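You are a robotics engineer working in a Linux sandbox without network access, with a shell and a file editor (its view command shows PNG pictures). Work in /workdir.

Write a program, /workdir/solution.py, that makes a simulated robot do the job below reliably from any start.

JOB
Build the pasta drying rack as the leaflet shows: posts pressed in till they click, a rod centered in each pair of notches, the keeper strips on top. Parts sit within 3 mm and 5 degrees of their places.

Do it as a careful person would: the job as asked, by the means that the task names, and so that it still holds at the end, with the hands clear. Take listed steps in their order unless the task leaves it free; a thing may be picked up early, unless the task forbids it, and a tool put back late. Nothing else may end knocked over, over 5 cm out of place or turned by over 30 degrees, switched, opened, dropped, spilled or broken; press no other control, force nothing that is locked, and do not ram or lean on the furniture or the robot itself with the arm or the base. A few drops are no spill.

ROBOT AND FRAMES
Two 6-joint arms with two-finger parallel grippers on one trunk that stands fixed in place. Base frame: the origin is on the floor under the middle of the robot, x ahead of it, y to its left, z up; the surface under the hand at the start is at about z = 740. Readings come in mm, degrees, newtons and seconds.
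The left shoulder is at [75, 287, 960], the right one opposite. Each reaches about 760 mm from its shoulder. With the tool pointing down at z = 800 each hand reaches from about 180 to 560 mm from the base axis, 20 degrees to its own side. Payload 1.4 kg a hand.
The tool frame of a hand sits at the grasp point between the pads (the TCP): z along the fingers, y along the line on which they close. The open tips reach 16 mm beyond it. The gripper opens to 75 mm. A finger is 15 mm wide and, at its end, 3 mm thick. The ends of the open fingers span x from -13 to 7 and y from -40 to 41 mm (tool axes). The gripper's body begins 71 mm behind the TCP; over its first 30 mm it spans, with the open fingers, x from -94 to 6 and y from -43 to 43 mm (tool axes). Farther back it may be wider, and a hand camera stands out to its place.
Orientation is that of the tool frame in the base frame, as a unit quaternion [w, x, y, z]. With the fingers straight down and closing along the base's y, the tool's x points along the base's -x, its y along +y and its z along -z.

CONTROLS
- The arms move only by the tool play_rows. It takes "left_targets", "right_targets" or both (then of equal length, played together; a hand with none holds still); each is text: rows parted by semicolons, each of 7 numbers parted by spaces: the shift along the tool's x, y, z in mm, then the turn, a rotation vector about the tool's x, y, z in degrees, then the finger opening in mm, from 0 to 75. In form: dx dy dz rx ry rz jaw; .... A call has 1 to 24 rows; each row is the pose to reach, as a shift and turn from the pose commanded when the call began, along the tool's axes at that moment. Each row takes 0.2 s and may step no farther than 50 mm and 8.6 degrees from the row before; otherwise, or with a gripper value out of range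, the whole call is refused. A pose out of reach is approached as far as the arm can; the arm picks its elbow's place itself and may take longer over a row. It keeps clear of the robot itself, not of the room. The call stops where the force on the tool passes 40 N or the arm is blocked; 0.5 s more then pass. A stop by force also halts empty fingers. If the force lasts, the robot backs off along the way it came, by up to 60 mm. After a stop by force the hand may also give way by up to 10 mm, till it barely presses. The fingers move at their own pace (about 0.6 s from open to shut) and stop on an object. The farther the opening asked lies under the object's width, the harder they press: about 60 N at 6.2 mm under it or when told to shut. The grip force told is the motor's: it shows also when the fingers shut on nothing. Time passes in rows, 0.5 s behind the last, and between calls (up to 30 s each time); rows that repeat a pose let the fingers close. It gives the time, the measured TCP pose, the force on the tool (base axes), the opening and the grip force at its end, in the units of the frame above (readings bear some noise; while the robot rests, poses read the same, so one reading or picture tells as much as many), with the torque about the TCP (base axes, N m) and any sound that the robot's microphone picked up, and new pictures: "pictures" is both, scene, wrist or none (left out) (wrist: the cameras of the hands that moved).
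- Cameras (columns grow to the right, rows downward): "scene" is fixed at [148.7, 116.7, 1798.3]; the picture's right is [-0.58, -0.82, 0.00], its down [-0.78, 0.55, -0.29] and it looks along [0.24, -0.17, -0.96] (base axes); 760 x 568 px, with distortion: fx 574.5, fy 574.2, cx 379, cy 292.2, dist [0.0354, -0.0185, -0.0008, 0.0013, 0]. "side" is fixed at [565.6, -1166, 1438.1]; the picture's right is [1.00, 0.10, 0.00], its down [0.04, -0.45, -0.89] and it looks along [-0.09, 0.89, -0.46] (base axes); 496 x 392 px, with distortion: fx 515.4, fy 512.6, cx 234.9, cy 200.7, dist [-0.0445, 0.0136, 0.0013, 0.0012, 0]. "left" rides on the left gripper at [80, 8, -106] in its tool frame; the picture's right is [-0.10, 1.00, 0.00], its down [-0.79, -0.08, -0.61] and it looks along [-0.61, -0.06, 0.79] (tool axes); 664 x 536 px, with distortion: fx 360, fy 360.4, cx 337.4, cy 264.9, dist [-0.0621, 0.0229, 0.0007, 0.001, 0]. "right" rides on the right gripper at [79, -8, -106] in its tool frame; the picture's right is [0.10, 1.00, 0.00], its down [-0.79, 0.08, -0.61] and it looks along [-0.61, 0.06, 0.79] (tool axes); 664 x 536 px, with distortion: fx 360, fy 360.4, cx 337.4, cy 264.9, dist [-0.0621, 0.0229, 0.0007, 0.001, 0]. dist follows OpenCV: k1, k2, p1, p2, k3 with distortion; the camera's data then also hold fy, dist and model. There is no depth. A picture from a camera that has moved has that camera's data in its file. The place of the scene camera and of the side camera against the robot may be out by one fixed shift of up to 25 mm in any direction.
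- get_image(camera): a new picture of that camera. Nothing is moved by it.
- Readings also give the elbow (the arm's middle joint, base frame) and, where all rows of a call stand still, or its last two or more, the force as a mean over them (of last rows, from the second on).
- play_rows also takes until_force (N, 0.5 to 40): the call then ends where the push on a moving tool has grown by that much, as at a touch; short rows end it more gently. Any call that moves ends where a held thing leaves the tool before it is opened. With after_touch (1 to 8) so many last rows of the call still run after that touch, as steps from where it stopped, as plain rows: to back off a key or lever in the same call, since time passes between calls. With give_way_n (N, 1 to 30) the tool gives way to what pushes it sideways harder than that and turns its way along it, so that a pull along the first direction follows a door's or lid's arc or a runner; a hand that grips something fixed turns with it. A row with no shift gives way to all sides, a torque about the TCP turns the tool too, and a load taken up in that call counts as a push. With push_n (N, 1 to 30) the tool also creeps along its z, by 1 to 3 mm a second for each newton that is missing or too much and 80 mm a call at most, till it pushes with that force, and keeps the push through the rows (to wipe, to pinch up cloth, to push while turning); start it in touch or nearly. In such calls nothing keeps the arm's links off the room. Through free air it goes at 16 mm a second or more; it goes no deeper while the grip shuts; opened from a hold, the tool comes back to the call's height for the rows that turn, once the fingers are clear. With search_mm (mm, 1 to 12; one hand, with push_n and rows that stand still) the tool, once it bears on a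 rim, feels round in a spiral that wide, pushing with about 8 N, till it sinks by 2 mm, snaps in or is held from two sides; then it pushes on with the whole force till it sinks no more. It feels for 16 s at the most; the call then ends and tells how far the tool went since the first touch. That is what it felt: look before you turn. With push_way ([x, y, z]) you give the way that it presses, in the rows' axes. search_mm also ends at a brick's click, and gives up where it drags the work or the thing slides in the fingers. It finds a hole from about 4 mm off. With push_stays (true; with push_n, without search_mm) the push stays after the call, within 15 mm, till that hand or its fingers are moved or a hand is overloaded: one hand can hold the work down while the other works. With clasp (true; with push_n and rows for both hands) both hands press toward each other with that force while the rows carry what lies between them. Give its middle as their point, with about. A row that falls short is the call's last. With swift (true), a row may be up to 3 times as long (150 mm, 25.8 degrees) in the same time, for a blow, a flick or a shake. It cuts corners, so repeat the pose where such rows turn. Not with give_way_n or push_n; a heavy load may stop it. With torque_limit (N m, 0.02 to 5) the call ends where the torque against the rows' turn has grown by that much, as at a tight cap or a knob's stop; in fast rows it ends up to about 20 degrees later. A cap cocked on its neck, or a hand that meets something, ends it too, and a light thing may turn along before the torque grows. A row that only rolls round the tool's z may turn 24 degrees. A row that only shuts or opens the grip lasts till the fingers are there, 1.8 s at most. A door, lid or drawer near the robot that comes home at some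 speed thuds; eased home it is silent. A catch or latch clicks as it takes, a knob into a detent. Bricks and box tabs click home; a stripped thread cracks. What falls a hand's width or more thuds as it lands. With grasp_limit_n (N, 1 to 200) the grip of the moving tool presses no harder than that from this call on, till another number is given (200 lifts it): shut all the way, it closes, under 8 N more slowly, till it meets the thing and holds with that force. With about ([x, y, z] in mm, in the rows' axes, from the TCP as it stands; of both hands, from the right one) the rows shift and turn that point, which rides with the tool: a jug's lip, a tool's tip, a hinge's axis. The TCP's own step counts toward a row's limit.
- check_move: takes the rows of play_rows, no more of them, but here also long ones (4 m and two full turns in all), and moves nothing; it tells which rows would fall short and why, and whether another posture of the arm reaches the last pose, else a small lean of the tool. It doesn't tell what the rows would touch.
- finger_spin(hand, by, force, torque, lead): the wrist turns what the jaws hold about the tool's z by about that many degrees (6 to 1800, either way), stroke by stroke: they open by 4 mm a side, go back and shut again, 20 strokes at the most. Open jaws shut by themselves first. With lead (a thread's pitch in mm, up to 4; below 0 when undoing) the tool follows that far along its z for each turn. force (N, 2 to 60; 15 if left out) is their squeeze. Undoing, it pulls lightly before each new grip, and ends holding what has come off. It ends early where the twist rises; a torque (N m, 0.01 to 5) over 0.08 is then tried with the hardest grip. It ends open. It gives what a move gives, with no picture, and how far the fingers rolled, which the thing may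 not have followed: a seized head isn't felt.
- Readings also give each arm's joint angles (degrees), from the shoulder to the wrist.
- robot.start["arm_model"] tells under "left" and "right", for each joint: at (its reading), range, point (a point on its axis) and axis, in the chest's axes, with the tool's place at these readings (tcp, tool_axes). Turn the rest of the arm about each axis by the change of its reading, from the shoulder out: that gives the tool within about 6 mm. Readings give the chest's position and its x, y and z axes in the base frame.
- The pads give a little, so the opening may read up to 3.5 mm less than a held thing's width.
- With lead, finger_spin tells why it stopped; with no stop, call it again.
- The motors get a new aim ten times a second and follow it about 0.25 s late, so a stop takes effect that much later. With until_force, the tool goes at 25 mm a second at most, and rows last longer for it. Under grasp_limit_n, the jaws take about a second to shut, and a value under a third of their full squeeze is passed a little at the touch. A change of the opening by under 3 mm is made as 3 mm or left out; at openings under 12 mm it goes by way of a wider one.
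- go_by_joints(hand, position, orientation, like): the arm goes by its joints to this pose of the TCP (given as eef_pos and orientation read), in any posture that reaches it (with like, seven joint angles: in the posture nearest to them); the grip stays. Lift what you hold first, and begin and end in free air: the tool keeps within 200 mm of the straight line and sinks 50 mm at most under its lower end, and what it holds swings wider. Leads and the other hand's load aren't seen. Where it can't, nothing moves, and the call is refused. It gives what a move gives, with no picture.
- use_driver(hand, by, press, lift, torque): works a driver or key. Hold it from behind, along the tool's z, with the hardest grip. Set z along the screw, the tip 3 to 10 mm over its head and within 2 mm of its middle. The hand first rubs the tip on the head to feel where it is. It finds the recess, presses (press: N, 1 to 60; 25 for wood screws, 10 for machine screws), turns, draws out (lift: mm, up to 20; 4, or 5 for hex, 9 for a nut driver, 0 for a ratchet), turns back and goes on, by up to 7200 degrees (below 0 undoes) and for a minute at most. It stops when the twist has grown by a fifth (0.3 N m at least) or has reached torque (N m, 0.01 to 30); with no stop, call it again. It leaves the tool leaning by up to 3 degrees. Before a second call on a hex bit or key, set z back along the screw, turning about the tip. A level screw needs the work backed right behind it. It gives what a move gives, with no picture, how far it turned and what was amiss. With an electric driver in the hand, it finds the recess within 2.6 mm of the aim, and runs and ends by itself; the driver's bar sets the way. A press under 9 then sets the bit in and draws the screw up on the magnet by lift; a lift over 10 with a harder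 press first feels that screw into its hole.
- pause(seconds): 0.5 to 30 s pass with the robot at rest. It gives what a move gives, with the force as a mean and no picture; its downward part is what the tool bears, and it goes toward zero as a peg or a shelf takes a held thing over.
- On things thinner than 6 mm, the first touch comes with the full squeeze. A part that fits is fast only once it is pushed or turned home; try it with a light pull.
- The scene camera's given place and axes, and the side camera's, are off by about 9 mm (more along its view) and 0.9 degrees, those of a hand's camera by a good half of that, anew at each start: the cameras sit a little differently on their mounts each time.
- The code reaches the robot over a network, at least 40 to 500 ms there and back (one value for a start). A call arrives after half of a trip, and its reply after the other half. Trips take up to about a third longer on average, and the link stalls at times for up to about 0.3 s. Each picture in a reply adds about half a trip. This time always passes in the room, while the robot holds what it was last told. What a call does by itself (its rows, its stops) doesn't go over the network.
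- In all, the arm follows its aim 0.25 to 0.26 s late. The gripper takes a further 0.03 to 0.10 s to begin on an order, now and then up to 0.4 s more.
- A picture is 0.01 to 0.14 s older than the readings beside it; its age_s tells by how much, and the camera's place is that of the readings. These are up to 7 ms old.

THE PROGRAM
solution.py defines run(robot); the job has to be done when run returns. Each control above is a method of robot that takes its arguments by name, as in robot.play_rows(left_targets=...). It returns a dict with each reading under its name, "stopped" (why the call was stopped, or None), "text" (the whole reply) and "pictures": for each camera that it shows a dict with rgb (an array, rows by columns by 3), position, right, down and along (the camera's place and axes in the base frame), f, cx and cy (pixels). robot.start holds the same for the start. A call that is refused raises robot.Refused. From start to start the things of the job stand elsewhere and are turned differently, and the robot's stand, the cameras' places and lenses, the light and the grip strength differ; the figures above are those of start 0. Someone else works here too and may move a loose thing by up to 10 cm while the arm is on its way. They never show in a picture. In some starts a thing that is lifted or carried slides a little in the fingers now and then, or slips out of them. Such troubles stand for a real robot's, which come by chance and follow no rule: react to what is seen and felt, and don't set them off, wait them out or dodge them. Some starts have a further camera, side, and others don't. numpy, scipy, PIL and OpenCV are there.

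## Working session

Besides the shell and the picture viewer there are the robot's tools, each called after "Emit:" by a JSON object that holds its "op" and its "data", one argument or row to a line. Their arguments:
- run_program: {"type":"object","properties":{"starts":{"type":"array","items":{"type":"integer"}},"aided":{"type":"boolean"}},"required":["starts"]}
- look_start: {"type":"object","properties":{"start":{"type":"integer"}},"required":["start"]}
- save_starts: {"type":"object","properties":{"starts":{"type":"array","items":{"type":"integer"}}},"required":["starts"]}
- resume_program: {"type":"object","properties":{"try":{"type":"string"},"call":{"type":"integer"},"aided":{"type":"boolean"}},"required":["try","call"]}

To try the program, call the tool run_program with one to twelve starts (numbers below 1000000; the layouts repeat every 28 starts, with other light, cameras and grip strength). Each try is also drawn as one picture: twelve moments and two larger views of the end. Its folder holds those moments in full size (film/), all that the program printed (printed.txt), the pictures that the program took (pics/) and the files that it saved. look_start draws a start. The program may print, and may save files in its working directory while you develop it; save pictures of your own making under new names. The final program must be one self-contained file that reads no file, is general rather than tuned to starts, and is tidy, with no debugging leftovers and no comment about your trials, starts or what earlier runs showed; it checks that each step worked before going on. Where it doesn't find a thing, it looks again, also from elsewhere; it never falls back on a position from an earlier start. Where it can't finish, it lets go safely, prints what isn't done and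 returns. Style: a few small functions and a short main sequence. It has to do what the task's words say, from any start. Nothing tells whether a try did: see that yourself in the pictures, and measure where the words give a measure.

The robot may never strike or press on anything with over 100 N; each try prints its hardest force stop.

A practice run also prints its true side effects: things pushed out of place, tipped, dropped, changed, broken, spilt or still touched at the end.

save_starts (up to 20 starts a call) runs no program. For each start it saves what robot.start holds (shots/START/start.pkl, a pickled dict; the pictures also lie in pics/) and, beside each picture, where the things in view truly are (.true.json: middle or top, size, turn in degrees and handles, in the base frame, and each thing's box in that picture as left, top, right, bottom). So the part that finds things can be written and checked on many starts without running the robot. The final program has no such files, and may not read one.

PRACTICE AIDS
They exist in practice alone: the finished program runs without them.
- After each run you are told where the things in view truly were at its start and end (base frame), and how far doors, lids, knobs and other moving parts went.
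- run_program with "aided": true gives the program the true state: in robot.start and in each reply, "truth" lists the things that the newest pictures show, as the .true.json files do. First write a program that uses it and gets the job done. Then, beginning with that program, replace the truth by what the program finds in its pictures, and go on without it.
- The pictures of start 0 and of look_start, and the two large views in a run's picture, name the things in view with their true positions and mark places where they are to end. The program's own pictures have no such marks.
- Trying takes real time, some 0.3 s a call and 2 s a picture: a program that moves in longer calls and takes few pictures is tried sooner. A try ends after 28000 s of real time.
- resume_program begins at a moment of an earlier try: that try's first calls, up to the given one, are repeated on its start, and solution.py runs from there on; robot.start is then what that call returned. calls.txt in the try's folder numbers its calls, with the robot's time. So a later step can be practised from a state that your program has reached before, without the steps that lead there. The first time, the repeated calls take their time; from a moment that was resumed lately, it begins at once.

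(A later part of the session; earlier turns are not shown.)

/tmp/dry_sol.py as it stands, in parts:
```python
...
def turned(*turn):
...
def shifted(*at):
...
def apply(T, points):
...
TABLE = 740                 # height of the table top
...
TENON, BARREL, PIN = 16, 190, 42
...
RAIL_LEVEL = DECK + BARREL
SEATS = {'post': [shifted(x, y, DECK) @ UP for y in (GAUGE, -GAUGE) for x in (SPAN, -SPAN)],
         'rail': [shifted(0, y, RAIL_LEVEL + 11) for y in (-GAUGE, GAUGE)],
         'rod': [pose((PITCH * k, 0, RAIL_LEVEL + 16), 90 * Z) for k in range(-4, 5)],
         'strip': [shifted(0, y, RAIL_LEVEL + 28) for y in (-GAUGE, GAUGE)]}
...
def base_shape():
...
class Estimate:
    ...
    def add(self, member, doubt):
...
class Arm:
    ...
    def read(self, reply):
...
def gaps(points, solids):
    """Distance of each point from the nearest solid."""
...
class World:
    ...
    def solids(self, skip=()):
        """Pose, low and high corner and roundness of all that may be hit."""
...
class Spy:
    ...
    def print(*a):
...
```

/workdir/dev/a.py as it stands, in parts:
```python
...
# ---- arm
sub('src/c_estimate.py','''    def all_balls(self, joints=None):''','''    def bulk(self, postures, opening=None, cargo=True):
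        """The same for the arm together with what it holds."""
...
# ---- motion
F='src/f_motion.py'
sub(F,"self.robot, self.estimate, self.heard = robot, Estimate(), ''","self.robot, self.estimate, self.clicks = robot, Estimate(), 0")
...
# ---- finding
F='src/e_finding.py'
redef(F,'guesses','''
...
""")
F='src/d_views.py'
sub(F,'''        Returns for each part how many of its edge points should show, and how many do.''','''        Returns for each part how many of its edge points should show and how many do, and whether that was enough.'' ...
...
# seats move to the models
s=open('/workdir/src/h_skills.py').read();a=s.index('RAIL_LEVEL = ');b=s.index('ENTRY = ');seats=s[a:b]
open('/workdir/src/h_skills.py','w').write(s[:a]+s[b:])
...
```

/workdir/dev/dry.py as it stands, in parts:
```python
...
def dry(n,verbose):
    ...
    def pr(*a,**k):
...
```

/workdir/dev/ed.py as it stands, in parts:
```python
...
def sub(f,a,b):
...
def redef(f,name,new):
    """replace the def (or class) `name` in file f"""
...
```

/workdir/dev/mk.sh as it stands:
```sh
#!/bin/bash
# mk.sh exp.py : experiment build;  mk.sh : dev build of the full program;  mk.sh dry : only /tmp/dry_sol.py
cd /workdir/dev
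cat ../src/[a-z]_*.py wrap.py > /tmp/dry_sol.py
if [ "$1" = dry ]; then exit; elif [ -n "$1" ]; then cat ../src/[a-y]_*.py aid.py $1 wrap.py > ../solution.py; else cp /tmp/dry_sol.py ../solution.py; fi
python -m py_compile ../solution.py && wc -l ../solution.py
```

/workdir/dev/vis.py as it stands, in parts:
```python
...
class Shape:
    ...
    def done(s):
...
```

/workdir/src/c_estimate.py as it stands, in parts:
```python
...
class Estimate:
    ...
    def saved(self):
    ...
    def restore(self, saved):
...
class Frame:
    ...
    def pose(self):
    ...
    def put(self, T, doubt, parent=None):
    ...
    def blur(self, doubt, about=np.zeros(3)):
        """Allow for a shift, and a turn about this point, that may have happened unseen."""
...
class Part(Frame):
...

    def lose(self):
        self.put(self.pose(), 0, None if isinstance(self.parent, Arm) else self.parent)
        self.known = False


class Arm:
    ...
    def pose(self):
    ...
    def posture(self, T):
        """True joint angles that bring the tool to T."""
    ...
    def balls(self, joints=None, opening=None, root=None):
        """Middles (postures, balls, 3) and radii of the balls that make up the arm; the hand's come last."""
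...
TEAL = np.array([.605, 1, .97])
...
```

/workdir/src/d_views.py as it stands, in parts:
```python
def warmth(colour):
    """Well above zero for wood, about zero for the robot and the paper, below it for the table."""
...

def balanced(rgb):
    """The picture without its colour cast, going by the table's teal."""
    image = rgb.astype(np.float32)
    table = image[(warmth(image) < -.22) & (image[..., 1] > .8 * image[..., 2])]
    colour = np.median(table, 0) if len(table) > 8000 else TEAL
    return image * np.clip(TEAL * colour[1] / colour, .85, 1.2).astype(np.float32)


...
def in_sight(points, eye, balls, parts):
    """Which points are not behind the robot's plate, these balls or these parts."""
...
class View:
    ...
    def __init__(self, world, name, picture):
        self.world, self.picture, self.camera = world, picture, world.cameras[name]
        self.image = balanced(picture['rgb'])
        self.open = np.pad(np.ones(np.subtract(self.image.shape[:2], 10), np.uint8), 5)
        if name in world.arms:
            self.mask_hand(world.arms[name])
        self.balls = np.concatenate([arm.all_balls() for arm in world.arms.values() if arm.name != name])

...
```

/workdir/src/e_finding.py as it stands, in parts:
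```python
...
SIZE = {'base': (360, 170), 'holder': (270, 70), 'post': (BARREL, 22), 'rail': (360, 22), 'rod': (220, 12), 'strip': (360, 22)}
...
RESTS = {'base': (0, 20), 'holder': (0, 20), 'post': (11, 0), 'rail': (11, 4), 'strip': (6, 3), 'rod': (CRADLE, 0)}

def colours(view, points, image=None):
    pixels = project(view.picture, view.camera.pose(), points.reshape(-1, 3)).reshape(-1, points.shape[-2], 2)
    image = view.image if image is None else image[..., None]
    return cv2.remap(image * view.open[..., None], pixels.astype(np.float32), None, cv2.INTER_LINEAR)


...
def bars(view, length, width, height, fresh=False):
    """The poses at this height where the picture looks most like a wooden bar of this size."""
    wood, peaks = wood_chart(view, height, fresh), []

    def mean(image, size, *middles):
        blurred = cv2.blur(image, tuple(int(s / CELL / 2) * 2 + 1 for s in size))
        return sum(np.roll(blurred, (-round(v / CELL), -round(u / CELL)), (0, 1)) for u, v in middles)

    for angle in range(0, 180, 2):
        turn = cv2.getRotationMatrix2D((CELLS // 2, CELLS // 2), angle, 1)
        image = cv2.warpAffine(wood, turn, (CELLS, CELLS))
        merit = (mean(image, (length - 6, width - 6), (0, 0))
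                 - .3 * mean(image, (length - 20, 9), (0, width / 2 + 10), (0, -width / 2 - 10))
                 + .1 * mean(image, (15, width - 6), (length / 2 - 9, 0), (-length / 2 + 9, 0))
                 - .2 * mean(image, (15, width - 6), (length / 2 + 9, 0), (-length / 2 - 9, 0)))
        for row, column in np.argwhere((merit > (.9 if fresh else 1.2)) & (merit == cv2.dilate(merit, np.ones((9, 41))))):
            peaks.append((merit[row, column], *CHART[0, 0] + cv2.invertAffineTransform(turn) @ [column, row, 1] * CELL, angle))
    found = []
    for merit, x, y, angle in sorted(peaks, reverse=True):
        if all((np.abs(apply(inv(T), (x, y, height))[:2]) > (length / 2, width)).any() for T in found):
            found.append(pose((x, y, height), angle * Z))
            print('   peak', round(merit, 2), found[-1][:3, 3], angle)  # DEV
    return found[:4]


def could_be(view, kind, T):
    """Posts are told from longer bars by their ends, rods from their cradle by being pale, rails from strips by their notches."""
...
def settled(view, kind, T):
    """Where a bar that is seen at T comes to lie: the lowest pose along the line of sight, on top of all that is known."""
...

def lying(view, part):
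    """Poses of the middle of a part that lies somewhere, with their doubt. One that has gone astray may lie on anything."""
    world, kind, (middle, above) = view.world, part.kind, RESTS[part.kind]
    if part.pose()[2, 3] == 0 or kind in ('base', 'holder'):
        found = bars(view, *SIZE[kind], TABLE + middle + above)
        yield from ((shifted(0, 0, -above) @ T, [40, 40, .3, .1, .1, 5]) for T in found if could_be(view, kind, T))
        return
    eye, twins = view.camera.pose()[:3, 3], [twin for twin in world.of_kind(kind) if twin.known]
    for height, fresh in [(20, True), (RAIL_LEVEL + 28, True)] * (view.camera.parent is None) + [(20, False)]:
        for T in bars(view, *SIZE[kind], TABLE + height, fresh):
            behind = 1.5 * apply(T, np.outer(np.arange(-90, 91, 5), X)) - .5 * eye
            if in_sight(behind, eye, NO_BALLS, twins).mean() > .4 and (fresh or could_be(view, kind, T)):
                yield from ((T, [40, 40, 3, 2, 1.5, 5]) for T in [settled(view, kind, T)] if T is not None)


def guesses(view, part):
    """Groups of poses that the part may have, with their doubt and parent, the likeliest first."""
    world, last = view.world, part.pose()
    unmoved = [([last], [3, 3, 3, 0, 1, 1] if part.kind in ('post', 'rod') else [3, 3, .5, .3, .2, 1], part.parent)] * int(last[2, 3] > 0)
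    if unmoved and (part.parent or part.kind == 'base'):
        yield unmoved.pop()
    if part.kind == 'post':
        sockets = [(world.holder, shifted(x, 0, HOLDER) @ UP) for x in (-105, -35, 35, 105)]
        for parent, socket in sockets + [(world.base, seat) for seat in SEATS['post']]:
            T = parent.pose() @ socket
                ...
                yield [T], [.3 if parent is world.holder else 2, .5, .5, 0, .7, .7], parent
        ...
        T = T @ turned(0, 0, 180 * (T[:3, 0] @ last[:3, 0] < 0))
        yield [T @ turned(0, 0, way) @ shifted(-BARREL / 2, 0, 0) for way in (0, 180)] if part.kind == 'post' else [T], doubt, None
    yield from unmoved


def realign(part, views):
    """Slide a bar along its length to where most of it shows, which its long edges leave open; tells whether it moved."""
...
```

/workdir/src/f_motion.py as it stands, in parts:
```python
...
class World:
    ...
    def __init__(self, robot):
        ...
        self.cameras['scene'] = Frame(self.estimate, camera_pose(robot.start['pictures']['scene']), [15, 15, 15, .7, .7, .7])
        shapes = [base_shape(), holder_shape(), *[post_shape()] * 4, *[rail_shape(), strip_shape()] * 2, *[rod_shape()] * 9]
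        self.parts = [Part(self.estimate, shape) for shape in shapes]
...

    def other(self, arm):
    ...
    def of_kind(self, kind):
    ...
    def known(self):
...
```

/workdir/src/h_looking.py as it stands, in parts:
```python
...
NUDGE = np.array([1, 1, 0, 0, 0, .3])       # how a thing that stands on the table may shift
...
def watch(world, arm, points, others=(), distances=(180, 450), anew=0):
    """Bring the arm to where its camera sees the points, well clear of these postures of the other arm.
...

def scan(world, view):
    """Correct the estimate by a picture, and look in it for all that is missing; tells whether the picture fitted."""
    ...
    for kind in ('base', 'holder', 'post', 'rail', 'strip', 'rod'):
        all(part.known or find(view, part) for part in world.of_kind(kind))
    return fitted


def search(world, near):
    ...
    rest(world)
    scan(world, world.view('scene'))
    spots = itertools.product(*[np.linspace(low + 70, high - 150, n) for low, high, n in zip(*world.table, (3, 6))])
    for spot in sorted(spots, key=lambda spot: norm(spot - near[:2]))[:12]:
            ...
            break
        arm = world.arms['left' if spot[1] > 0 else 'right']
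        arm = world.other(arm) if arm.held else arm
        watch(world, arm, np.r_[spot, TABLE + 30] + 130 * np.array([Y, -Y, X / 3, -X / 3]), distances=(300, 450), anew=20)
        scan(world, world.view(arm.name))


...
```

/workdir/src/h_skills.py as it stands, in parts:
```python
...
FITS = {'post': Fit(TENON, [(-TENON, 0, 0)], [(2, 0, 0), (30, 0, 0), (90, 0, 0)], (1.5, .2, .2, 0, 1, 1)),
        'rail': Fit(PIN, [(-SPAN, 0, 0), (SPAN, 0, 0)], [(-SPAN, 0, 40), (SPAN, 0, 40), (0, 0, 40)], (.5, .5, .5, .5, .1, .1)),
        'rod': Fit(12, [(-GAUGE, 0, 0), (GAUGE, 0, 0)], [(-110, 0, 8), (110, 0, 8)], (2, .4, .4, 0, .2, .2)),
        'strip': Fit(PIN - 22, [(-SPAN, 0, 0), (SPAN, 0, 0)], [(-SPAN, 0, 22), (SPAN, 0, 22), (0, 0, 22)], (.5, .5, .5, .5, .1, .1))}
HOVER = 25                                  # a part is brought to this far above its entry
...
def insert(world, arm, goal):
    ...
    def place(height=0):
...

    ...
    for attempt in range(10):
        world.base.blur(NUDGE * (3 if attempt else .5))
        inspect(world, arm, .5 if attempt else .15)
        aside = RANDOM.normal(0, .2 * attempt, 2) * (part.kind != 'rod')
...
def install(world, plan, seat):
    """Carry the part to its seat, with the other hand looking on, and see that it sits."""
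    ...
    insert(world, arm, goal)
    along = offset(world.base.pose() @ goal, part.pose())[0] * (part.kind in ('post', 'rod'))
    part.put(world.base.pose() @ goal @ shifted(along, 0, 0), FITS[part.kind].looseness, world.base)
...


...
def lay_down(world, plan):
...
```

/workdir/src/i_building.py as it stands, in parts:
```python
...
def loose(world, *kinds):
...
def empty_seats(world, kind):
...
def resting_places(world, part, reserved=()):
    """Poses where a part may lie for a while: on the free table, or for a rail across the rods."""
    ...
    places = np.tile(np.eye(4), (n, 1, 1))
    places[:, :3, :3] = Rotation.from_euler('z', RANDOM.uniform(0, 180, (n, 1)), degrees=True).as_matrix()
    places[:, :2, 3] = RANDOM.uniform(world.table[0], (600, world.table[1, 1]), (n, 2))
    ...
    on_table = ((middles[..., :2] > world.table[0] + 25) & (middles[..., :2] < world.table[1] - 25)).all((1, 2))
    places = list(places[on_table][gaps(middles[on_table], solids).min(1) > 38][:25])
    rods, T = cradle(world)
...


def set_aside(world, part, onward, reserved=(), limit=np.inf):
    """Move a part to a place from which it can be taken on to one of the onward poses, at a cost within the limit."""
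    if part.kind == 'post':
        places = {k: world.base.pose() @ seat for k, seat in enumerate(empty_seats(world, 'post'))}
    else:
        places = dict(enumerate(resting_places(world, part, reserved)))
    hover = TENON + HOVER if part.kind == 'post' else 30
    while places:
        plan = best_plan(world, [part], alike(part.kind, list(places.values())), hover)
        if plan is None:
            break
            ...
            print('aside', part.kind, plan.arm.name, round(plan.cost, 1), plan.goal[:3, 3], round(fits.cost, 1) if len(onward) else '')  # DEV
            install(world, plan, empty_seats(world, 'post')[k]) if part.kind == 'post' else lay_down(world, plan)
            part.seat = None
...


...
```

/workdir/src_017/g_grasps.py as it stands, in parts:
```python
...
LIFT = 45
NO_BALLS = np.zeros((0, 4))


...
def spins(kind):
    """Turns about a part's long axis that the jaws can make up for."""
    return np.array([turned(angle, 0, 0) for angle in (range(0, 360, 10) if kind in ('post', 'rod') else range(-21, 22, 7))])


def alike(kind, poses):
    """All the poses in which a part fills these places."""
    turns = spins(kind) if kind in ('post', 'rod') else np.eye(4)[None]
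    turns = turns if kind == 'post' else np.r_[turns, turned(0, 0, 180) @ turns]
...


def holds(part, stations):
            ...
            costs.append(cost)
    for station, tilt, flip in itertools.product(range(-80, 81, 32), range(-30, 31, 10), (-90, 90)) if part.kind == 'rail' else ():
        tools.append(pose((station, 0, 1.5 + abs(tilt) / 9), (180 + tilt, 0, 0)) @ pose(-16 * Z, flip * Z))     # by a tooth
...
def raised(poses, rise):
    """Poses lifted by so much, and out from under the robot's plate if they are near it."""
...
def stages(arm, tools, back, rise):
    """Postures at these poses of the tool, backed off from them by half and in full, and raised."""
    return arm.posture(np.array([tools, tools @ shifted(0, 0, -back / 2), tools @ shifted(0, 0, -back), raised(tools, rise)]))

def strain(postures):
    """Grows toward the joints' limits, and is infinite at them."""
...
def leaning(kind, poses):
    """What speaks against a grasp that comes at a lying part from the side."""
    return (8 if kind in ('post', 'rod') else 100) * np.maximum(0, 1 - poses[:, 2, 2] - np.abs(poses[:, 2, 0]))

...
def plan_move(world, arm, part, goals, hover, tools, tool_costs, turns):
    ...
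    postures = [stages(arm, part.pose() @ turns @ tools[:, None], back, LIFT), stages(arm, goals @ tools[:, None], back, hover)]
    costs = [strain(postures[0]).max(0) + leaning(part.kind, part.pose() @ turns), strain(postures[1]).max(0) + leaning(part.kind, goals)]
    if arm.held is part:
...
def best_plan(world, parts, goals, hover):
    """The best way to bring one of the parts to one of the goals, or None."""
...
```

```bash
cd /workdir/dev; export PYTHONPATH=$PYTHONPATH:/workdir/dev OMP_NUM_THREADS=1 OPENBLAS_NUM_THREADS=1
cp -r ../src ../src_018b
python - <<'E'
from ed import *
redef('src/d_views.py','balanced','''
def balanced(rgb, casts):
    """The picture without its camera's colour cast, going by the table's teal in it and in the pictures before it."""
    image = rgb.astype(np.float32)
    table = image[(warmth(image) < -.22) & (image[..., 1] > .8 * image[..., 2])]
    if len(table) > 8000:
        casts.append(np.median(table, 0) / np.median(table[:, 1]) / TEAL)
    return image / np.clip(np.median(casts or [1], 0), .83, 1.18).astype(np.float32)
''')
sub('src/d_views.py',"balanced(picture['rgb'])","balanced(picture['rgb'], world.casts[name])")
sub('src/f_motion.py',"        shapes = [base_shape()","        self.casts = {name: [] for name in self.cameras}\n        shapes = [base_shape()")

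# finding
sub('src/e_finding.py','''    """The poses at this height where the picture looks most like a wooden bar of this size."""''','''    """The poses at this height where the picture looks most like a wooden bar of this size, each with how much so."""''')
sub('src/e_finding.py','''> (length / 2, width)).any() for T in found):
            found.append(pose((x, y, height), angle * Z))
            print('   peak', round(merit, 2), found[-1][:3, 3], angle)  # DEV''','''> (length / 2, width)).any() for T, _ in found):
            found.append((pose((x, y, height), angle * Z), merit))
            print('   peak', round(merit, 2), found[-1][0][:3, 3], angle)  # DEV''')
redef('src/e_finding.py','lying','''
def lying(view, part):
    """Poses of the middle of a part that lies somewhere, with their doubt. One that has gone astray may lie on anything."""
    world, kind, (middle, above) = view.world, part.kind, RESTS[part.kind]
    if not part.astray():
        found = bars(view, *SIZE[kind], TABLE + middle + above)
        yield from ((shifted(0, 0, -above) @ T, [40, 40, .3, .1, .1, 5]) for T, _ in found if could_be(view, kind, T))
        return
    eye, twins = view.camera.pose()[:3, 3], [twin for twin in world.of_kind(kind) if twin.known]
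    for fresh in (True, False)[view.camera.parent is not None:]:
        found = [bar for height in (20, RAIL_LEVEL + 28)[:1 + fresh] for bar in bars(view, *SIZE[kind], TABLE + height, fresh)]
        for T, _ in sorted(found, key=lambda bar: -bar[1]):
            behind = 1.5 * apply(T, np.outer(np.arange(-90, 91, 5), X)) - .5 * eye
            if in_sight(behind, eye, NO_BALLS, twins).mean() > .4 and (fresh or could_be(view, kind, T)):
                yield from ((T, [40, 40, 3, 2, 1.5, 5]) for T in [settled(view, kind, T)] if T is not None)
''')
sub('src/e_finding.py','''        yield [T @ turned(0, 0, way) @ shifted(-BARREL / 2, 0, 0) for way in (0, 180)] if part.kind == 'post' else [T], doubt, None
''','''        T = T @ shifted(-BARREL / 2 * (part.kind == 'post'), 0, 0)
        yield [T @ turn for turn in ATTITUDES[part.kind]] if part.astray() else [T], doubt, None
''')
sub('src/e_finding.py','''

def colours(view''','''
# The ways in which a part may lie that look alike from afar.
ATTITUDES = {'post': [np.eye(4), pose(BARREL * X, 180 * Z)], 'rail': [turned(roll, 0, 0) for roll in (0, 90, -90, 180)],
             'rod': [np.eye(4)], 'strip': [np.eye(4), turned(90, 0, 0)]}


def colours(view''')
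sub('src/c_estimate.py','''    def lose(self):''','''    def astray(self):
        """For one that is missing: whether it is a bar that has been seen before, and so may lie in any way."""
        return self.kind in SEATS and self.pose()[2, 3] > 0

    def lose(self):''')
redef('src/e_finding.py','find','''
def find(view, part, vet=None):
    """Look for a part in this picture; one that has gone astray must also pass the vetting."""
    last, enough = (part.pose(), 0, part.parent), .5 if part.kind == 'holder' else .65     # posts hide some of the holder
    vet = vet if part.astray() else None

    def fit(T, least):
        part.put(T, doubt, parent)
        reach = 5 * view.picture['f'] / norm(T[:3, 3] - view.camera.pose()[:3, 3])
        due, seen = view.fit([part], least, int(reach) + 3)[0][0]
        part.put(*last) if least > 1 else None
        print('   fit', part.kind, round(due), round(seen / max(due, 1), 2))  # DEV
        return seen / max(due, 25)

    for poses, doubt, parent in guesses(view, part):
        least = enough - .15 * bool(vet and not parent)
        part.known = fit(max(poses, key=lambda T: fit(T, 2)) if poses[1:] else poses[0], least) >= least
        if part.known and (not vet or vet(view, part)):
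            return True
        part.known = False
        part.put(*last)
    return False
'''.replace("        part.put(*last) if least > 1 else None\n",""))

# looking
redef('src/h_looking.py','confirm','''
def refit(views, part, trials, about, plenty):
    """Fit the pictures after each trial till that share of the edges shows, and keep the one in which most do.

    A trial is a change of the part's pose, and doubt to add to it and to the base. Tells whether the part shows, and the rack.
    """
    world = views[0].world
    parts, before, outcomes = world.known(), world.estimate.saved(), []
    groups = np.array([[other is part, other is not part and world.base in (other, other.parent)] for other in parts])

    def fit():
        return sum(tally * [1, enough] for tally, enough in (view.fit(parts) for view in views)).T @ groups

    for k, (change, doubt, nudge) in enumerate(trials):
        world.estimate.restore(before)
        part.local = part.local @ change
        part.blur(doubt, about)
        world.base.blur(nudge * NUDGE)
        due, seen = fit()
        if part is not world.base and realign(part, views):
            print('  realigned', max(realign.last, key=realign.last.get), round(max(realign.last.values()) - realign.last[0]))  # DEV
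            due, seen = fit()
        print('  refit', k, part.kind, due.round(), seen.round())  # DEV
        outcomes.append((seen.sum() - 8 * k, seen >= .6 * due - 10, world.estimate.saved()))
        if (seen >= plenty * due - 10).all():
            break
    _, shown, best = max(outcomes, key=lambda outcome: outcome[0])
    world.estimate.restore(best)
    return shown


def confirm(world, part, cameras, doubt, about=np.zeros(3)):
    """Whether pictures show the part and the rack where they are thought to be, if need be after allowing for more doubt."""
    views = [world.view(name) for name in cameras]
    trials = [(np.eye(4), np.multiply(doubt, times), nudge) for times, nudge in ((0, 0), (1, 0), (1, 5), (3, 12))]
    shown, stands = refit(views, part, trials, about, .78)
    if not stands:
        world.base.lose()
    elif shown and 'scene' in cameras:
        world.overviews[1:] = world.overviews[1:][-15:] + [views[cameras.index('scene')].picture['rgb']]
    return shown


def free_arm(world, place):
    arm = world.arms['left' if place[1] > 0 else 'right']
    return world.other(arm) if arm.held else arm


def examine(overview, part):
    """Look closely whether a part lies where the picture from above has it, and which way round."""
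    world, points = overview.world, apply(part.pose(), part.shape.balls()[:, :3])
    arm = free_arm(world, points.mean(0))
    watch(world, arm, points[::len(points) // 6], distances=(200, 400), anew=20)
    view = world.view(arm.name)
    trials = [(turn, [12, 12, 12, 6, 5, 3], 0) for turn in ATTITUDES[part.kind]] * 2
    shown = refit([overview, view], part, [(np.eye(4), 0, 0)] if part.parent else trials, part.shape.balls()[:, :3].mean(0), 2)[0]
    due, seen = view.fit([part], 2)[0][0]
    print('  examined', part.kind, shown, round(due), round(seen), part.pose()[:3, 3], part.pose()[:3, 0], part.pose()[:3, 2])  # DEV
    return shown and seen >= .6 * due - 5
''')
sub('src/h_looking.py','def scan(world, view):','def scan(world, view, vet=None):')
sub('src/h_looking.py','part.known or find(view, part) for','part.known or find(view, part, vet) for')
sub('src/h_looking.py',"    scan(world, world.view('scene'))\n    spots","    scan(world, world.view('scene'), examine)\n    spots")
sub('src/h_looking.py','''        arm = world.arms['left' if spot[1] > 0 else 'right']
        arm = world.other(arm) if arm.held else arm
''','''        arm = free_arm(world, spot)
''')
sub('src/h_skills.py','''        world.base.blur(NUDGE * (3 if attempt else .5))
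''','''        if attempt % 3 == 2:
            watch(world, world.other(arm), apply(place(), FITS[part.kind].sights), anew=40)
        world.base.blur(NUDGE * (3 if attempt else .5))
''')

# grasps
sub('src/g_grasps.py',"range(-80, 81, 32), range(-30, 31, 10), (-90, 90))","range(-80, 81, 32), range(-60, 61, 10), (-90, 90))")
sub('src/g_grasps.py','''    return arm.posture(np.array([tools, tools @ shifted(0, 0, -back / 2), tools @ shifted(0, 0, -back), raised(tools, rise)]))''',
'''    return np.stack([arm.posture(np.array([T, T @ shifted(0, 0, -back / 2), T @ shifted(0, 0, -back), raised(T, rise)])) for T in tools], 1)''')
sub('src/g_grasps.py','''    costs = [strain(postures[0]).max(0) + leaning(part.kind, part.pose() @ turns), strain''','''    costs = [strain(postures[0]).max(0) + leaning(part.kind, part.pose() @ turns if part.kind in ROUND else turns),
             strain''')
sub('src/g_grasps.py',"NO_BALLS = np.zeros((0, 4))","NO_BALLS = np.zeros((0, 4))\nROUND = 'post', 'rod'")
sub('src/g_grasps.py',"(range(0, 360, 10) if kind in ('post', 'rod') else","(range(0, 360, 10) if kind in ROUND else")
sub('src/g_grasps.py',"spins(kind) if kind in ('post', 'rod') else","spins(kind) if kind in ROUND else")
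sub('src/g_grasps.py',"(8 if kind in ('post', 'rod') else 100)","(8 if kind in ROUND else 100)")
sub('src/h_skills.py',"(part.kind in ('post', 'rod'))","(part.kind in ROUND)")
sub('src/e_finding.py',"if part.kind in ('post', 'rod') else [3, 3, .5","if part.kind in ROUND else [3, 3, .5")
E
grep -n "STATIONS" ../src/*.py; cat dry.py | head -60
```

```text
../src/g_grasps.py:6:STATIONS = {'post': (175, 155), 'rail': range(-80, 81, 32), 'rod': range(-36, 37, 12), 'strip': range(-75, 76, 25)}
../src/g_grasps.py:126:            plans.append(plan_move(world, arm, part, goals, hover, *holds(part, STATIONS[part.kind]), spins(part.kind)))
"""dry run of the whole plan on a kinematic robot with true poses; pictures only for the fixtures"""
from fake import *
import replay,sys,time,os,subprocess
def dry(n,verbose):
    m=replay.module('/tmp/dry_sol.py');f=Fake(n);T=f.start['truth'];log=[]
    def pr(*a,**k):
        s=' '.join(map(str,a));log.append(s)
        if verbose and not s.startswith('  ') or verbose>1: print(s,flush=True)
    import why;why.patch(m)
    m.print=pr;m.confirm=lambda *a,**k:True;m.review=m.rest;m.audit=lambda *a:None
    y=m.Arm.yielding;m.Arm.yielding=staticmethod(lambda j,f,p=(0,0,0):y(j,f,p)*(np.isscalar(f) and type(f) is int))
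    m.Arm.friction=staticmethod(lambda q:np.full(6,1e-3));m.Arm.PLAY=np.full(6,1e-4)
    def scan(w,v):
        if v.camera is w.cameras['scene']: v.__init__(w,'scene',f.start['pictures']['scene'])
        if not w.base.known:
            todo={k:w.of_kind(k) for k in('base','rail','strip','rod')};P=[]
            for t in T:
                k=t['name'].split()[-1];c=t['centre']
                if k=='post': P.append(np.array(c))
                if k in todo:
                    p=todo[k].pop();p.known=True;p.put(pose((c[0],c[1],dict(base=740,rail=751,strip=746,rod=758)[k]),(0,0,t['yaw']%180)),0)
            P.sort(key=lambda c:c[0]);d=P[1]-P[0];c=P[0]+1.5*d
            w.holder.put(pose((c[0],c[1],740),(0,0,np.degrees(np.arctan2(d[1],d[0])))),0);w.holder.known=True
            for p,x in zip(w.of_kind('post'),(-105,-35,35,105)): p.put(w.holder.pose()@shifted(x,0,24)@UP,0,w.holder);p.known=True
            # line the scene camera up with the truth
            v.fit([p for p in w.parts if p.known],.2)
        return True
    def grasp(w,plan,g=m.grasp): f.grip=m.jaws_for(plan.part.kind,plan.hold)[0]-1;g(w,plan)
    m.grasp=grasp
    def fol(w,ways,forces=0,g=m.World.follow):
        g(w,ways,forces)
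        if np.ndim(forces) and forces[-1]>9: w.clicks+=1
    m.World.follow=fol
    m.scan=scan;t0=time.time();res='ok'
    m.real_run(m.Spy(f));res=log[-1]
    costs=[l.split(']')[1].split()[:2] for l in log if l.startswith('fill ')]
    print(n,res,'cpu %.0f sim %.0f'%(time.time()-t0,f.clock),' '.join(a[0]+c for a,c in costs),'|',sum(l.startswith('aside') for l in log),'aside',[l for l in log if ':' in l][:3],flush=True)
if __name__=='__main__':
    v=sum(a=='-v' for a in sys.argv)
    for n in [int(a) for a in sys.argv[1:] if a!='-v']: dry(n,v)
```

```bash
cd /workdir/dev; export PYTHONPATH=$PYTHONPATH:/workdir/dev OMP_NUM_THREADS=1 OPENBLAS_NUM_THREADS=1
python - <<'E'
from ed import *
sub('src/g_grasps.py','''    return np.stack([arm.posture(np.array([T, T @ shifted(0, 0, -back / 2), T @ shifted(0, 0, -back), raised(T, rise)])) for T in tools], 1)''',
'''    return np.concatenate([arm.posture(np.array([T, T @ shifted(0, 0, -back / 2), T @ shifted(0, 0, -back), raised(T, rise)]))
                           for T in np.array_split(tools, tools.size // 100000 + 1)], 1)''')
sub('src/g_grasps.py',"'post': (175, 155), 'rail': range","'post': (175, 155, 125, 95), 'rail': range")
sub('src/i_building.py',"> 38][:25])","> 38][:10 if part.kind in ROUND else 25])")
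sub('src/i_building.py','''    if part.kind == 'post':
        places = {k: world.base.pose() @ seat for k, seat in enumerate(empty_seats(world, 'post'))}
    else:
        places = dict(enumerate(resting_places(world, part, reserved)))
    hover = TENON + HOVER if part.kind == 'post' else 30
    while places:
        plan = best_plan(world, [part], alike(part.kind, list(places.values())), hover)
''','''    sockets = empty_seats(world, 'post') if part.kind == 'post' else []
    flat = resting_places(world, part, reserved) if part.parent not in (world.holder, world.base) or not sockets else []
    places = dict(enumerate([world.base.pose() @ seat for seat in sockets] + flat))
    while places:
        plan = best_plan(world, [part], alike(part.kind, list(places.values())), TENON + HOVER if sockets else 30)
''')
sub('src/i_building.py',"install(world, plan, empty_seats(world, 'post')[k]) if part.kind == 'post' else lay_down(world, plan)","install(world, plan, sockets[k]) if k < len(sockets) else lay_down(world, plan)")
E
grep -n "def lay_down" -A18 ../src/h_skills.py; ./mk.sh dry; sed -i 's/def scan(w,v):/def scan(w,v,vet=None):/' dry.py
(for n in 0 2 4 6 8 10; do timeout 280 python dry.py $n; done > /tmp/d1.txt 2>&1 &); for n in 1 3 5 7 9; do timeout 110 python dry.py $n; done; cat /tmp/d1.txt
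```

```text
179:def lay_down(world, plan):
180-    arm, part = plan.arm, plan.part
181-    if world.clearance(arm, plan.postures, [], cargo=False).min() < 25:
182-        world.travel(world.other(arm), world.other(arm).rest)
183-    if not arm.held:
184-        pick(world, plan)
185-    world.travel(arm, arm.posture(tool_for(arm, shifted(0, 0, 30) @ plan.goal)))
186-    inspect(world, arm, .2, (arm.name, 'scene'))
187-    world.aim(arm, tool_for(arm, shifted(0, 0, 12) @ plan.goal))
188-    world.glide(arm, tool_for(arm, shifted(0, 0, -2) @ plan.goal), 30)
189-    miss = offset(plan.goal, part.pose())
190-    part.put(plan.goal @ pose(miss[:3] * [1, 1, 0], miss[3:] * Z), [1.5, 1.5, .5, .3, .2, .5])
191-    let_go(world, arm, part)
192-    if not confirm(world, part, (arm.name, 'scene'), [5, 5, 2, 1, 1, 3]):
193-        part.lose()
1 The rack is built. cpu 29 sim 994 r2.7 r1.0 r3.4 r1.5 l3.5 l2.1 l1.4 l1.3 l1.2 l1.2 l1.2 l1.3 l1.3 l1.3 l1.5 r4.2 r1.8 | 2 aside []
3 The rack is built. cpu 33 sim 1018 r3.7 r1.2 r3.6 r3.1 l6.5 l2.1 l1.5 l1.4 l1.3 l1.2 l1.2 l1.2 l1.2 l1.4 l1.7 r7.9 r1.8 | 2 aside []
5 The rack is built. cpu 34 sim 1015 r1.9 r1.0 r2.4 r1.4 l3.7 l2.1 l1.7 l1.6 l1.4 l1.4 l1.3 l1.4 l1.4 l1.4 l1.6 r3.1 r1.9 | 2 aside []
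7 The rack is built. cpu 28 sim 973 r3.5 r1.2 r4.2 r1.1 l3.7 l2.3 l1.1 l1.1 l1.1 l1.1 l1.1 l1.1 l1.2 l1.2 l1.4 r5.2 r2.5 | 2 aside []
9 The rack is built. cpu 39 sim 1027 r3.9 r1.0 r4.1 r1.0 l3.9 l2.3 l1.1 l1.1 l1.1 l1.1 l1.1 l1.1 l1.2 l1.2 l1.3 l5.8 r2.1 | 2 aside []
0 The rack is built. cpu 33 sim 997 r1.9 r1.1 r2.1 r1.2 l3.3 l1.8 l1.9 l1.7 l1.6 l1.5 l1.4 l1.5 l1.5 l1.5 l1.6 r3.0 r1.8 | 2 aside []
2 The rack is built. cpu 32 sim 1002 l3.2 r1.2 r4.4 r1.0 l3.9 l2.3 l1.1 l1.1 l1.0 l1.0 l1.0 l1.1 l1.1 l1.2 l1.4 r5.1 r1.8 | 2 aside []
4 The rack is built. cpu 29 sim 979 r3.5 r1.0 r3.4 r1.2 l3.6 l2.0 l1.6 l1.5 l1.4 l1.5 l1.5 l1.6 l1.6 l1.8 l2.1 r3.7 r1.8 | 2 aside []
6 The rack is built. cpu 32 sim 1001 r3.2 r1.0 r3.6 r1.1 l3.3 l2.0 l1.3 l1.3 l1.2 l1.3 l1.3 l1.3 l1.4 l1.4 l1.7 r4.9 r2.0 | 2 aside []
```

```bash
cd /workdir/dev; export PYTHONPATH=$PYTHONPATH:/workdir/dev OMP_NUM_THREADS=1 OPENBLAS_NUM_THREADS=1
python - <<'E'
from ed import *
sub('src/i_building.py',"RANDOM.uniform(0, 180, (n, 1))","RANDOM.uniform(0, 360, (n, 1))")
s=open('dry.py').read()
s=s.replace("    m.scan=scan;t0","""    G=np.random.default_rng(n);done=set()
    def fill(w,kind,seat,g=m.fill):
        if kind in KINDS and id(seat) not in done:
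            done.add(id(seat));p=min(m.loose(w,kind),key=lambda p:p.pose()[0,3]);T0=p.pose();b=p.shape.balls();S=w.solids([p,'table'])+m.BODY
            for _ in range(3000):
                h=G.uniform(0,360) if kind=='post' else np.degrees(np.arctan2(T0[1,0],T0[0,0]))+G.normal(0,20)
                T=pose((*T0[:2,3]+G.normal(0,60,2),751),(0,0,h))@turned(G.choice([90,-90])*(kind=='rail'),0,0);c=apply(T,b[:,:3])
                if (m.gaps(c,S)-b[:,3]).min()>3 and (c[:,:2]>w.table[0]).all() and (c[:,:2]<w.table[1]).all():
                    p.put(T,0);p.fallen=True;pr('DROP',kind,T[:2,3].round(),round(h));break
        g(w,kind,seat)
    fill.__name__='fill';m.fill=fill
    def complete(w,kind,g=m.complete): return kind in('post','rail') and g(w,kind)
    m.complete=complete
    m.scan=scan;t0""").replace("[l for l in log if ':' in l][:3]","[l for l in log if ':' in l or 'DROP' in l][:9]").replace("def dry(n,","KINDS=os.environ['KINDS'].split()\ndef dry(n,")
open('dry2.py','w').write(s)
E
./mk.sh dry
(for n in 0 2 4 6 8 10 12 14; do KINDS=rail timeout 200 python dry2.py $n; done > /tmp/d1.txt 2>&1 &); (for n in 1 3 5 7 9 11 13 15; do KINDS=post timeout 300 python dry2.py $n; done > /tmp/d2.txt 2>&1 &) ; sleep 500; cat /tmp/d1.txt /tmp/d2.txt | cut -c1-420
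```

```text
0 Not done: 9 rods to place, 2 strips to place cpu 30 sim 640 r1.9 r1.1 r2.1 r1.2 l3.2 l1.7 | 4 aside ['DROP rail [213.  16.] 91', 'DROP rail [385. 202.] 176', 'Not done: 9 rods to place, 2 strips to place']
2 Not done: 9 rods to place, 2 strips to place cpu 25 sim 669 l3.2 r1.2 r4.4 r1.0 l3.9 l2.3 | 4 aside ['DROP rail [514. 308.] 167', 'DROP rail [588. 153.] 85', 'Not done: 9 rods to place, 2 strips to place']
4 Not done: 1 rails to place, 9 rods to place, 2 strips to place cpu 20 sim 569 r3.5 r1.0 r3.4 r1.2 l3.6 | 3 aside ['DROP rail [444. 592.] -172', 'DROP rail [449. 604.] -186', 'fill: no way to bring a rail to its place', 'fill: no way to bring a rail to its place', 'fill: no way to bring a rail to its place', 'fill: no way to bring a rail to its place', 'fill: no way to bring a rail to its place', 'fill: no way to br
6 Not done: 1 rails to place, 9 rods to place, 2 strips to place cpu 21 sim 578 r3.2 r1.0 r3.6 r1.1 l2.0 | 3 aside ['DROP rail [492. 604.] -171', 'fill: no way to bring a rail to its place', 'fill: no way to bring a rail to its place', 'fill: no way to bring a rail to its place', 'fill: no way to bring a rail to its place', 'fill: no way to bring a rail to its place', 'fill: no way to bring a rail to its place', 'DRO
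8 Not done: 9 rods to place, 2 strips to place cpu 20 sim 610 r3.3 r1.0 r2.9 r1.1 l3.8 l2.2 | 3 aside ['DROP rail [389. 553.] -180', 'Not done: 9 rods to place, 2 strips to place']
10 Not done: 1 rails to place, 9 rods to place, 2 strips to place cpu 23 sim 577 l3.1 r1.1 l3.7 r1.2 l4.4 | 3 aside ['DROP rail [371. 697.] -171', 'fill: no way to bring a rail to its place', 'fill: no way to bring a rail to its place', 'fill: no way to bring a rail to its place', 'fill: no way to bring a rail to its place', 'fill: no way to bring a rail to its place', 'fill: no way to bring a rail to its place', 'DR
12 Not done: 2 rails to place, 9 rods to place, 2 strips to place cpu 19 sim 478 r1.7 r1.1 r1.6 r1.5 | 2 aside ['DROP rail [501. 465.] -182', 'fill: no way to bring a rail to its place', 'fill: no way to bring a rail to its place', 'fill: no way to bring a rail to its place', 'fill: no way to bring a rail to its place', 'fill: no way to bring a rail to its place', 'fill: no way to bring a rail to its place', 'fill: n
14 Not done: 1 rails to place, 9 rods to place, 2 strips to place cpu 24 sim 593 l2.7 r1.1 l4.0 r1.4 r3.0 | 3 aside ['DROP rail [366. 369.] -177', 'fill: no way to bring a rail to its place', 'fill: no way to bring a rail to its place', 'fill: no way to bring a rail to its place', 'fill: no way to bring a rail to its place', 'fill: no way to bring a rail to its place', 'fill: no way to bring a rail to its place', 'DR
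1 Not done: 4 posts to place, 2 rails to place, 9 rods to place, 2 strips to place, posts to press in cpu 40 sim 72  | 0 aside ['DROP post [ 210. -373.] 94', 'fill: no way to bring a post to its place', 'fill: no way to bring a post to its place', 'fill: no way to bring a post to its place', 'fill: no way to bring a post to its place', 'fill: no way to bring a post to its place', 'fill: no way to bring a post to its 
3 Not done: 1 posts to place, 2 rails to place, 9 rods to place, 2 strips to place, posts to press in cpu 27 sim 483 r2.2 r1.9 r3.1 | 5 aside ['DROP post [ 360. -407.] 332', 'DROP post [ 422. -394.] 347', 'DROP post [ 374. -385.] 347', 'fill: no way to bring a post to its place', 'fill: no way to bring a post to its place', 'fill: no way to bring a post to its place', 'fill: no way to bring a post to its place', 'fil
5 Not done: 3 posts to place, 2 rails to place, 9 rods to place, 2 strips to place, posts to press in cpu 21 sim 152 r0.9 | 1 aside ['DROP post [ 237. -261.] 261', 'DROP post [ 324. -395.] 4', 'fill: no way to bring a post to its place', 'fill: no way to bring a post to its place', 'fill: no way to bring a post to its place', 'fill: no way to bring a post to its place', 'fill: no way to bring a post to its place', 'f
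7 Not done: 9 rods to place, 2 strips to place cpu 32 sim 654 r0.8 r4.4 l2.7 r2.2 l3.7 l2.3 | 3 aside ['DROP post [ 286. -413.] 11', 'DROP post [ 446. -360.] 207', 'DROP post [ 583. -258.] 359', 'fill: no way to bring a post to its place', 'fill: no way to bring a post to its place', 'fill: no way to bring a post to its place', 'DROP post [ 613. -399.] 170', 'Not done: 9 rods to place, 2 strips to place']
9 Not done: 1 posts to place, 2 rails to place, 9 rods to place, 2 strips to place, posts to press in cpu 30 sim 486 r1.5 r1.2 r0.5 | 4 aside ['DROP post [ 482. -362.] 5', 'DROP post [ 490. -374.] 343', 'DROP post [ 238. -398.] 56', 'DROP post [ 678. -241.] 292', 'fill: no way to bring a post to its place', 'fill: no way to bring a post to its place', 'fill: no way to bring a post to its place', 'fill: no way to brin
11 Not done: 9 rods to place, 2 strips to place cpu 39 sim 749 r2.9 r1.1 r1.7 l2.9 l4.7 l2.6 | 6 aside ['DROP post [ 402. -382.] 12', 'fill: no way to bring a post to its place', 'DROP post [ 568. -346.] 28', 'fill: no way to bring a post to its place', 'fill: no way to bring a post to its place', 'fill: no way to bring a post to its place', 'DROP post [ 424. -428.] 14', 'DROP post [ 554. -380.] 39', 'Not done: 9 rod
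13 Not done: 9 rods to place, 2 strips to place cpu 37 sim 738 r1.2 r1.0 l3.2 r6.5 l7.1 l4.3 | 5 aside ['DROP post [ 216. -156.] 293', 'DROP post [ 413. -160.] 357', 'fill: no way to bring a post to its place', 'DROP post [ 325. -372.] 354', 'DROP post [ 588. -226.] 43', 'fill: no way to bring a post to its place', 'Not done: 9 rods to place, 2 strips to place']
15 Not done: 1 posts to place, 2 rails to place, 9 rods to place, 2 strips to place, posts to press in cpu 34 sim 417 r0.8 r1.1 r7.0 | 3 aside ['DROP post [ 325. -333.] 250', 'DROP post [ 463. -473.] 359', 'fill: no way to bring a post to its place', 'DROP post [ 235. -546.] 94', 'DROP post [ 651. -420.] 222', 'fill: no way to bring a post to its place', 'fill: no way to bring a post to its place', 'fill: no way to b
```

```bash
cd /workdir/dev; export PYTHONPATH=$PYTHONPATH:/workdir/dev OMP_NUM_THREADS=1 OPENBLAS_NUM_THREADS=1
pkill -f dry2.py; grep -n "def set_aside" -A26 ../src/i_building.py; cat why.py
```

```text
32:def set_aside(world, part, onward, reserved=(), limit=np.inf):
33-    """Move a part to a place from which it can be taken on to one of the onward poses, at a cost within the limit."""
34-    sockets = empty_seats(world, 'post') if part.kind == 'post' else []
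35-    flat = resting_places(world, part, reserved) if part.parent not in (world.holder, world.base) or not sockets else []
36-    places = dict(enumerate([world.base.pose() @ seat for seat in sockets] + flat))
37-    while places:
38-        plan = best_plan(world, [part], alike(part.kind, list(places.values())), TENON + HOVER if sockets else 30)
39-        if plan is None:
40-            break
41-        k = min(places, key=lambda k: norm(places[k][:3, 3] - plan.goal[:3, 3]))
42-        double = copy.copy(part)
43-        double.local, double.parent, part.known = places.pop(k), None, False
44-        fits = len(onward) and best_plan(world, [double], onward, FITS[part.kind].entry + HOVER)
45-        part.known = True
46-        if not len(onward) or fits and fits.cost < limit:
47-            print('aside', part.kind, plan.arm.name, round(plan.cost, 1), plan.goal[:3, 3], round(fits.cost, 1) if len(onward) else '')  # DEV
48-            install(world, plan, sockets[k]) if k < len(sockets) else lay_down(world, plan)
49-            part.seat = None
50-            return True
51-    return False
52-
53-
54-def fill(world, kind, seat):
55-    """Put a part into this seat; where no one grasp does that well, by way of a stop in between."""
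56-    T = world.base.pose() @ seat
57-    goals, parts = alike(kind, T), loose(world, kind)
58-    first = [part for part in parts if any(arm.held is part for arm in world.arms.values())]
import numpy as np
from scipy.spatial.distance import cdist
def why(m,w,arm,q):
    out={}
    for n,b in w.fixtures.items(): out[n]=[(*b,False)]
    for k,p in enumerate(w.parts):
        if p.known and p is not arm.held: out[p.kind+str(k)]=[s for s in w.solids() if np.allclose(s[0],p.pose())]
    mid,r=arm.balls(q,max(arm.width,arm.opening));mid=mid[0]
    if arm.held:
        b=arm.held.shape.balls();T=arm.shoulder.local@m.link_poses(q)[6]@np.linalg.inv(arm.pose())@arm.held.pose()
        mid,r=np.r_[mid,m.apply(T,b[:,:3])],np.r_[r,b[:,3]]
    res={}
    for n,s in out.items(): g=m.gaps(mid,s)-r;res[n]=(g.min(),g.argmin())
    g=m.gaps(mid,m.BODY)-r;res['body']=(g.min()-12,g.argmin())
    o=w.other(arm).all_balls();g=(cdist(mid,o[:,:3])-r[:,None]-o[:,3]).min(1);res['other']=(g.min()-25,g.argmin())
    g=(cdist(mid[m.FIRST_OF_HAND+2:],mid[:m.FIRST_OF_WRIST])-r[m.FIRST_OF_HAND+2:,None]-r[:m.FIRST_OF_WRIST]).min(1);res['own']=(g.min()-10,g.argmin())
    return ' '.join(f'{n}:{v:.0f}({i})' for n,(v,i) in sorted(res.items(),key=lambda t:t[1][0])[:3])
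def patch(m):
    route=m.World.route
    def r2(w,arm,goal,*a,**k):
        way=route(w,arm,goal,*a,**k)
        if way is None and not a[0]:
            import traceback
            print('   NOROUTE',arm.name,[f.name for f in traceback.extract_stack()[-5:-1]],arm.joints.round(),why(m,w,arm,arm.joints),'->',np.round(goal),why(m,w,arm,goal),flush=True)
        return way
    m.World.route=r2
```

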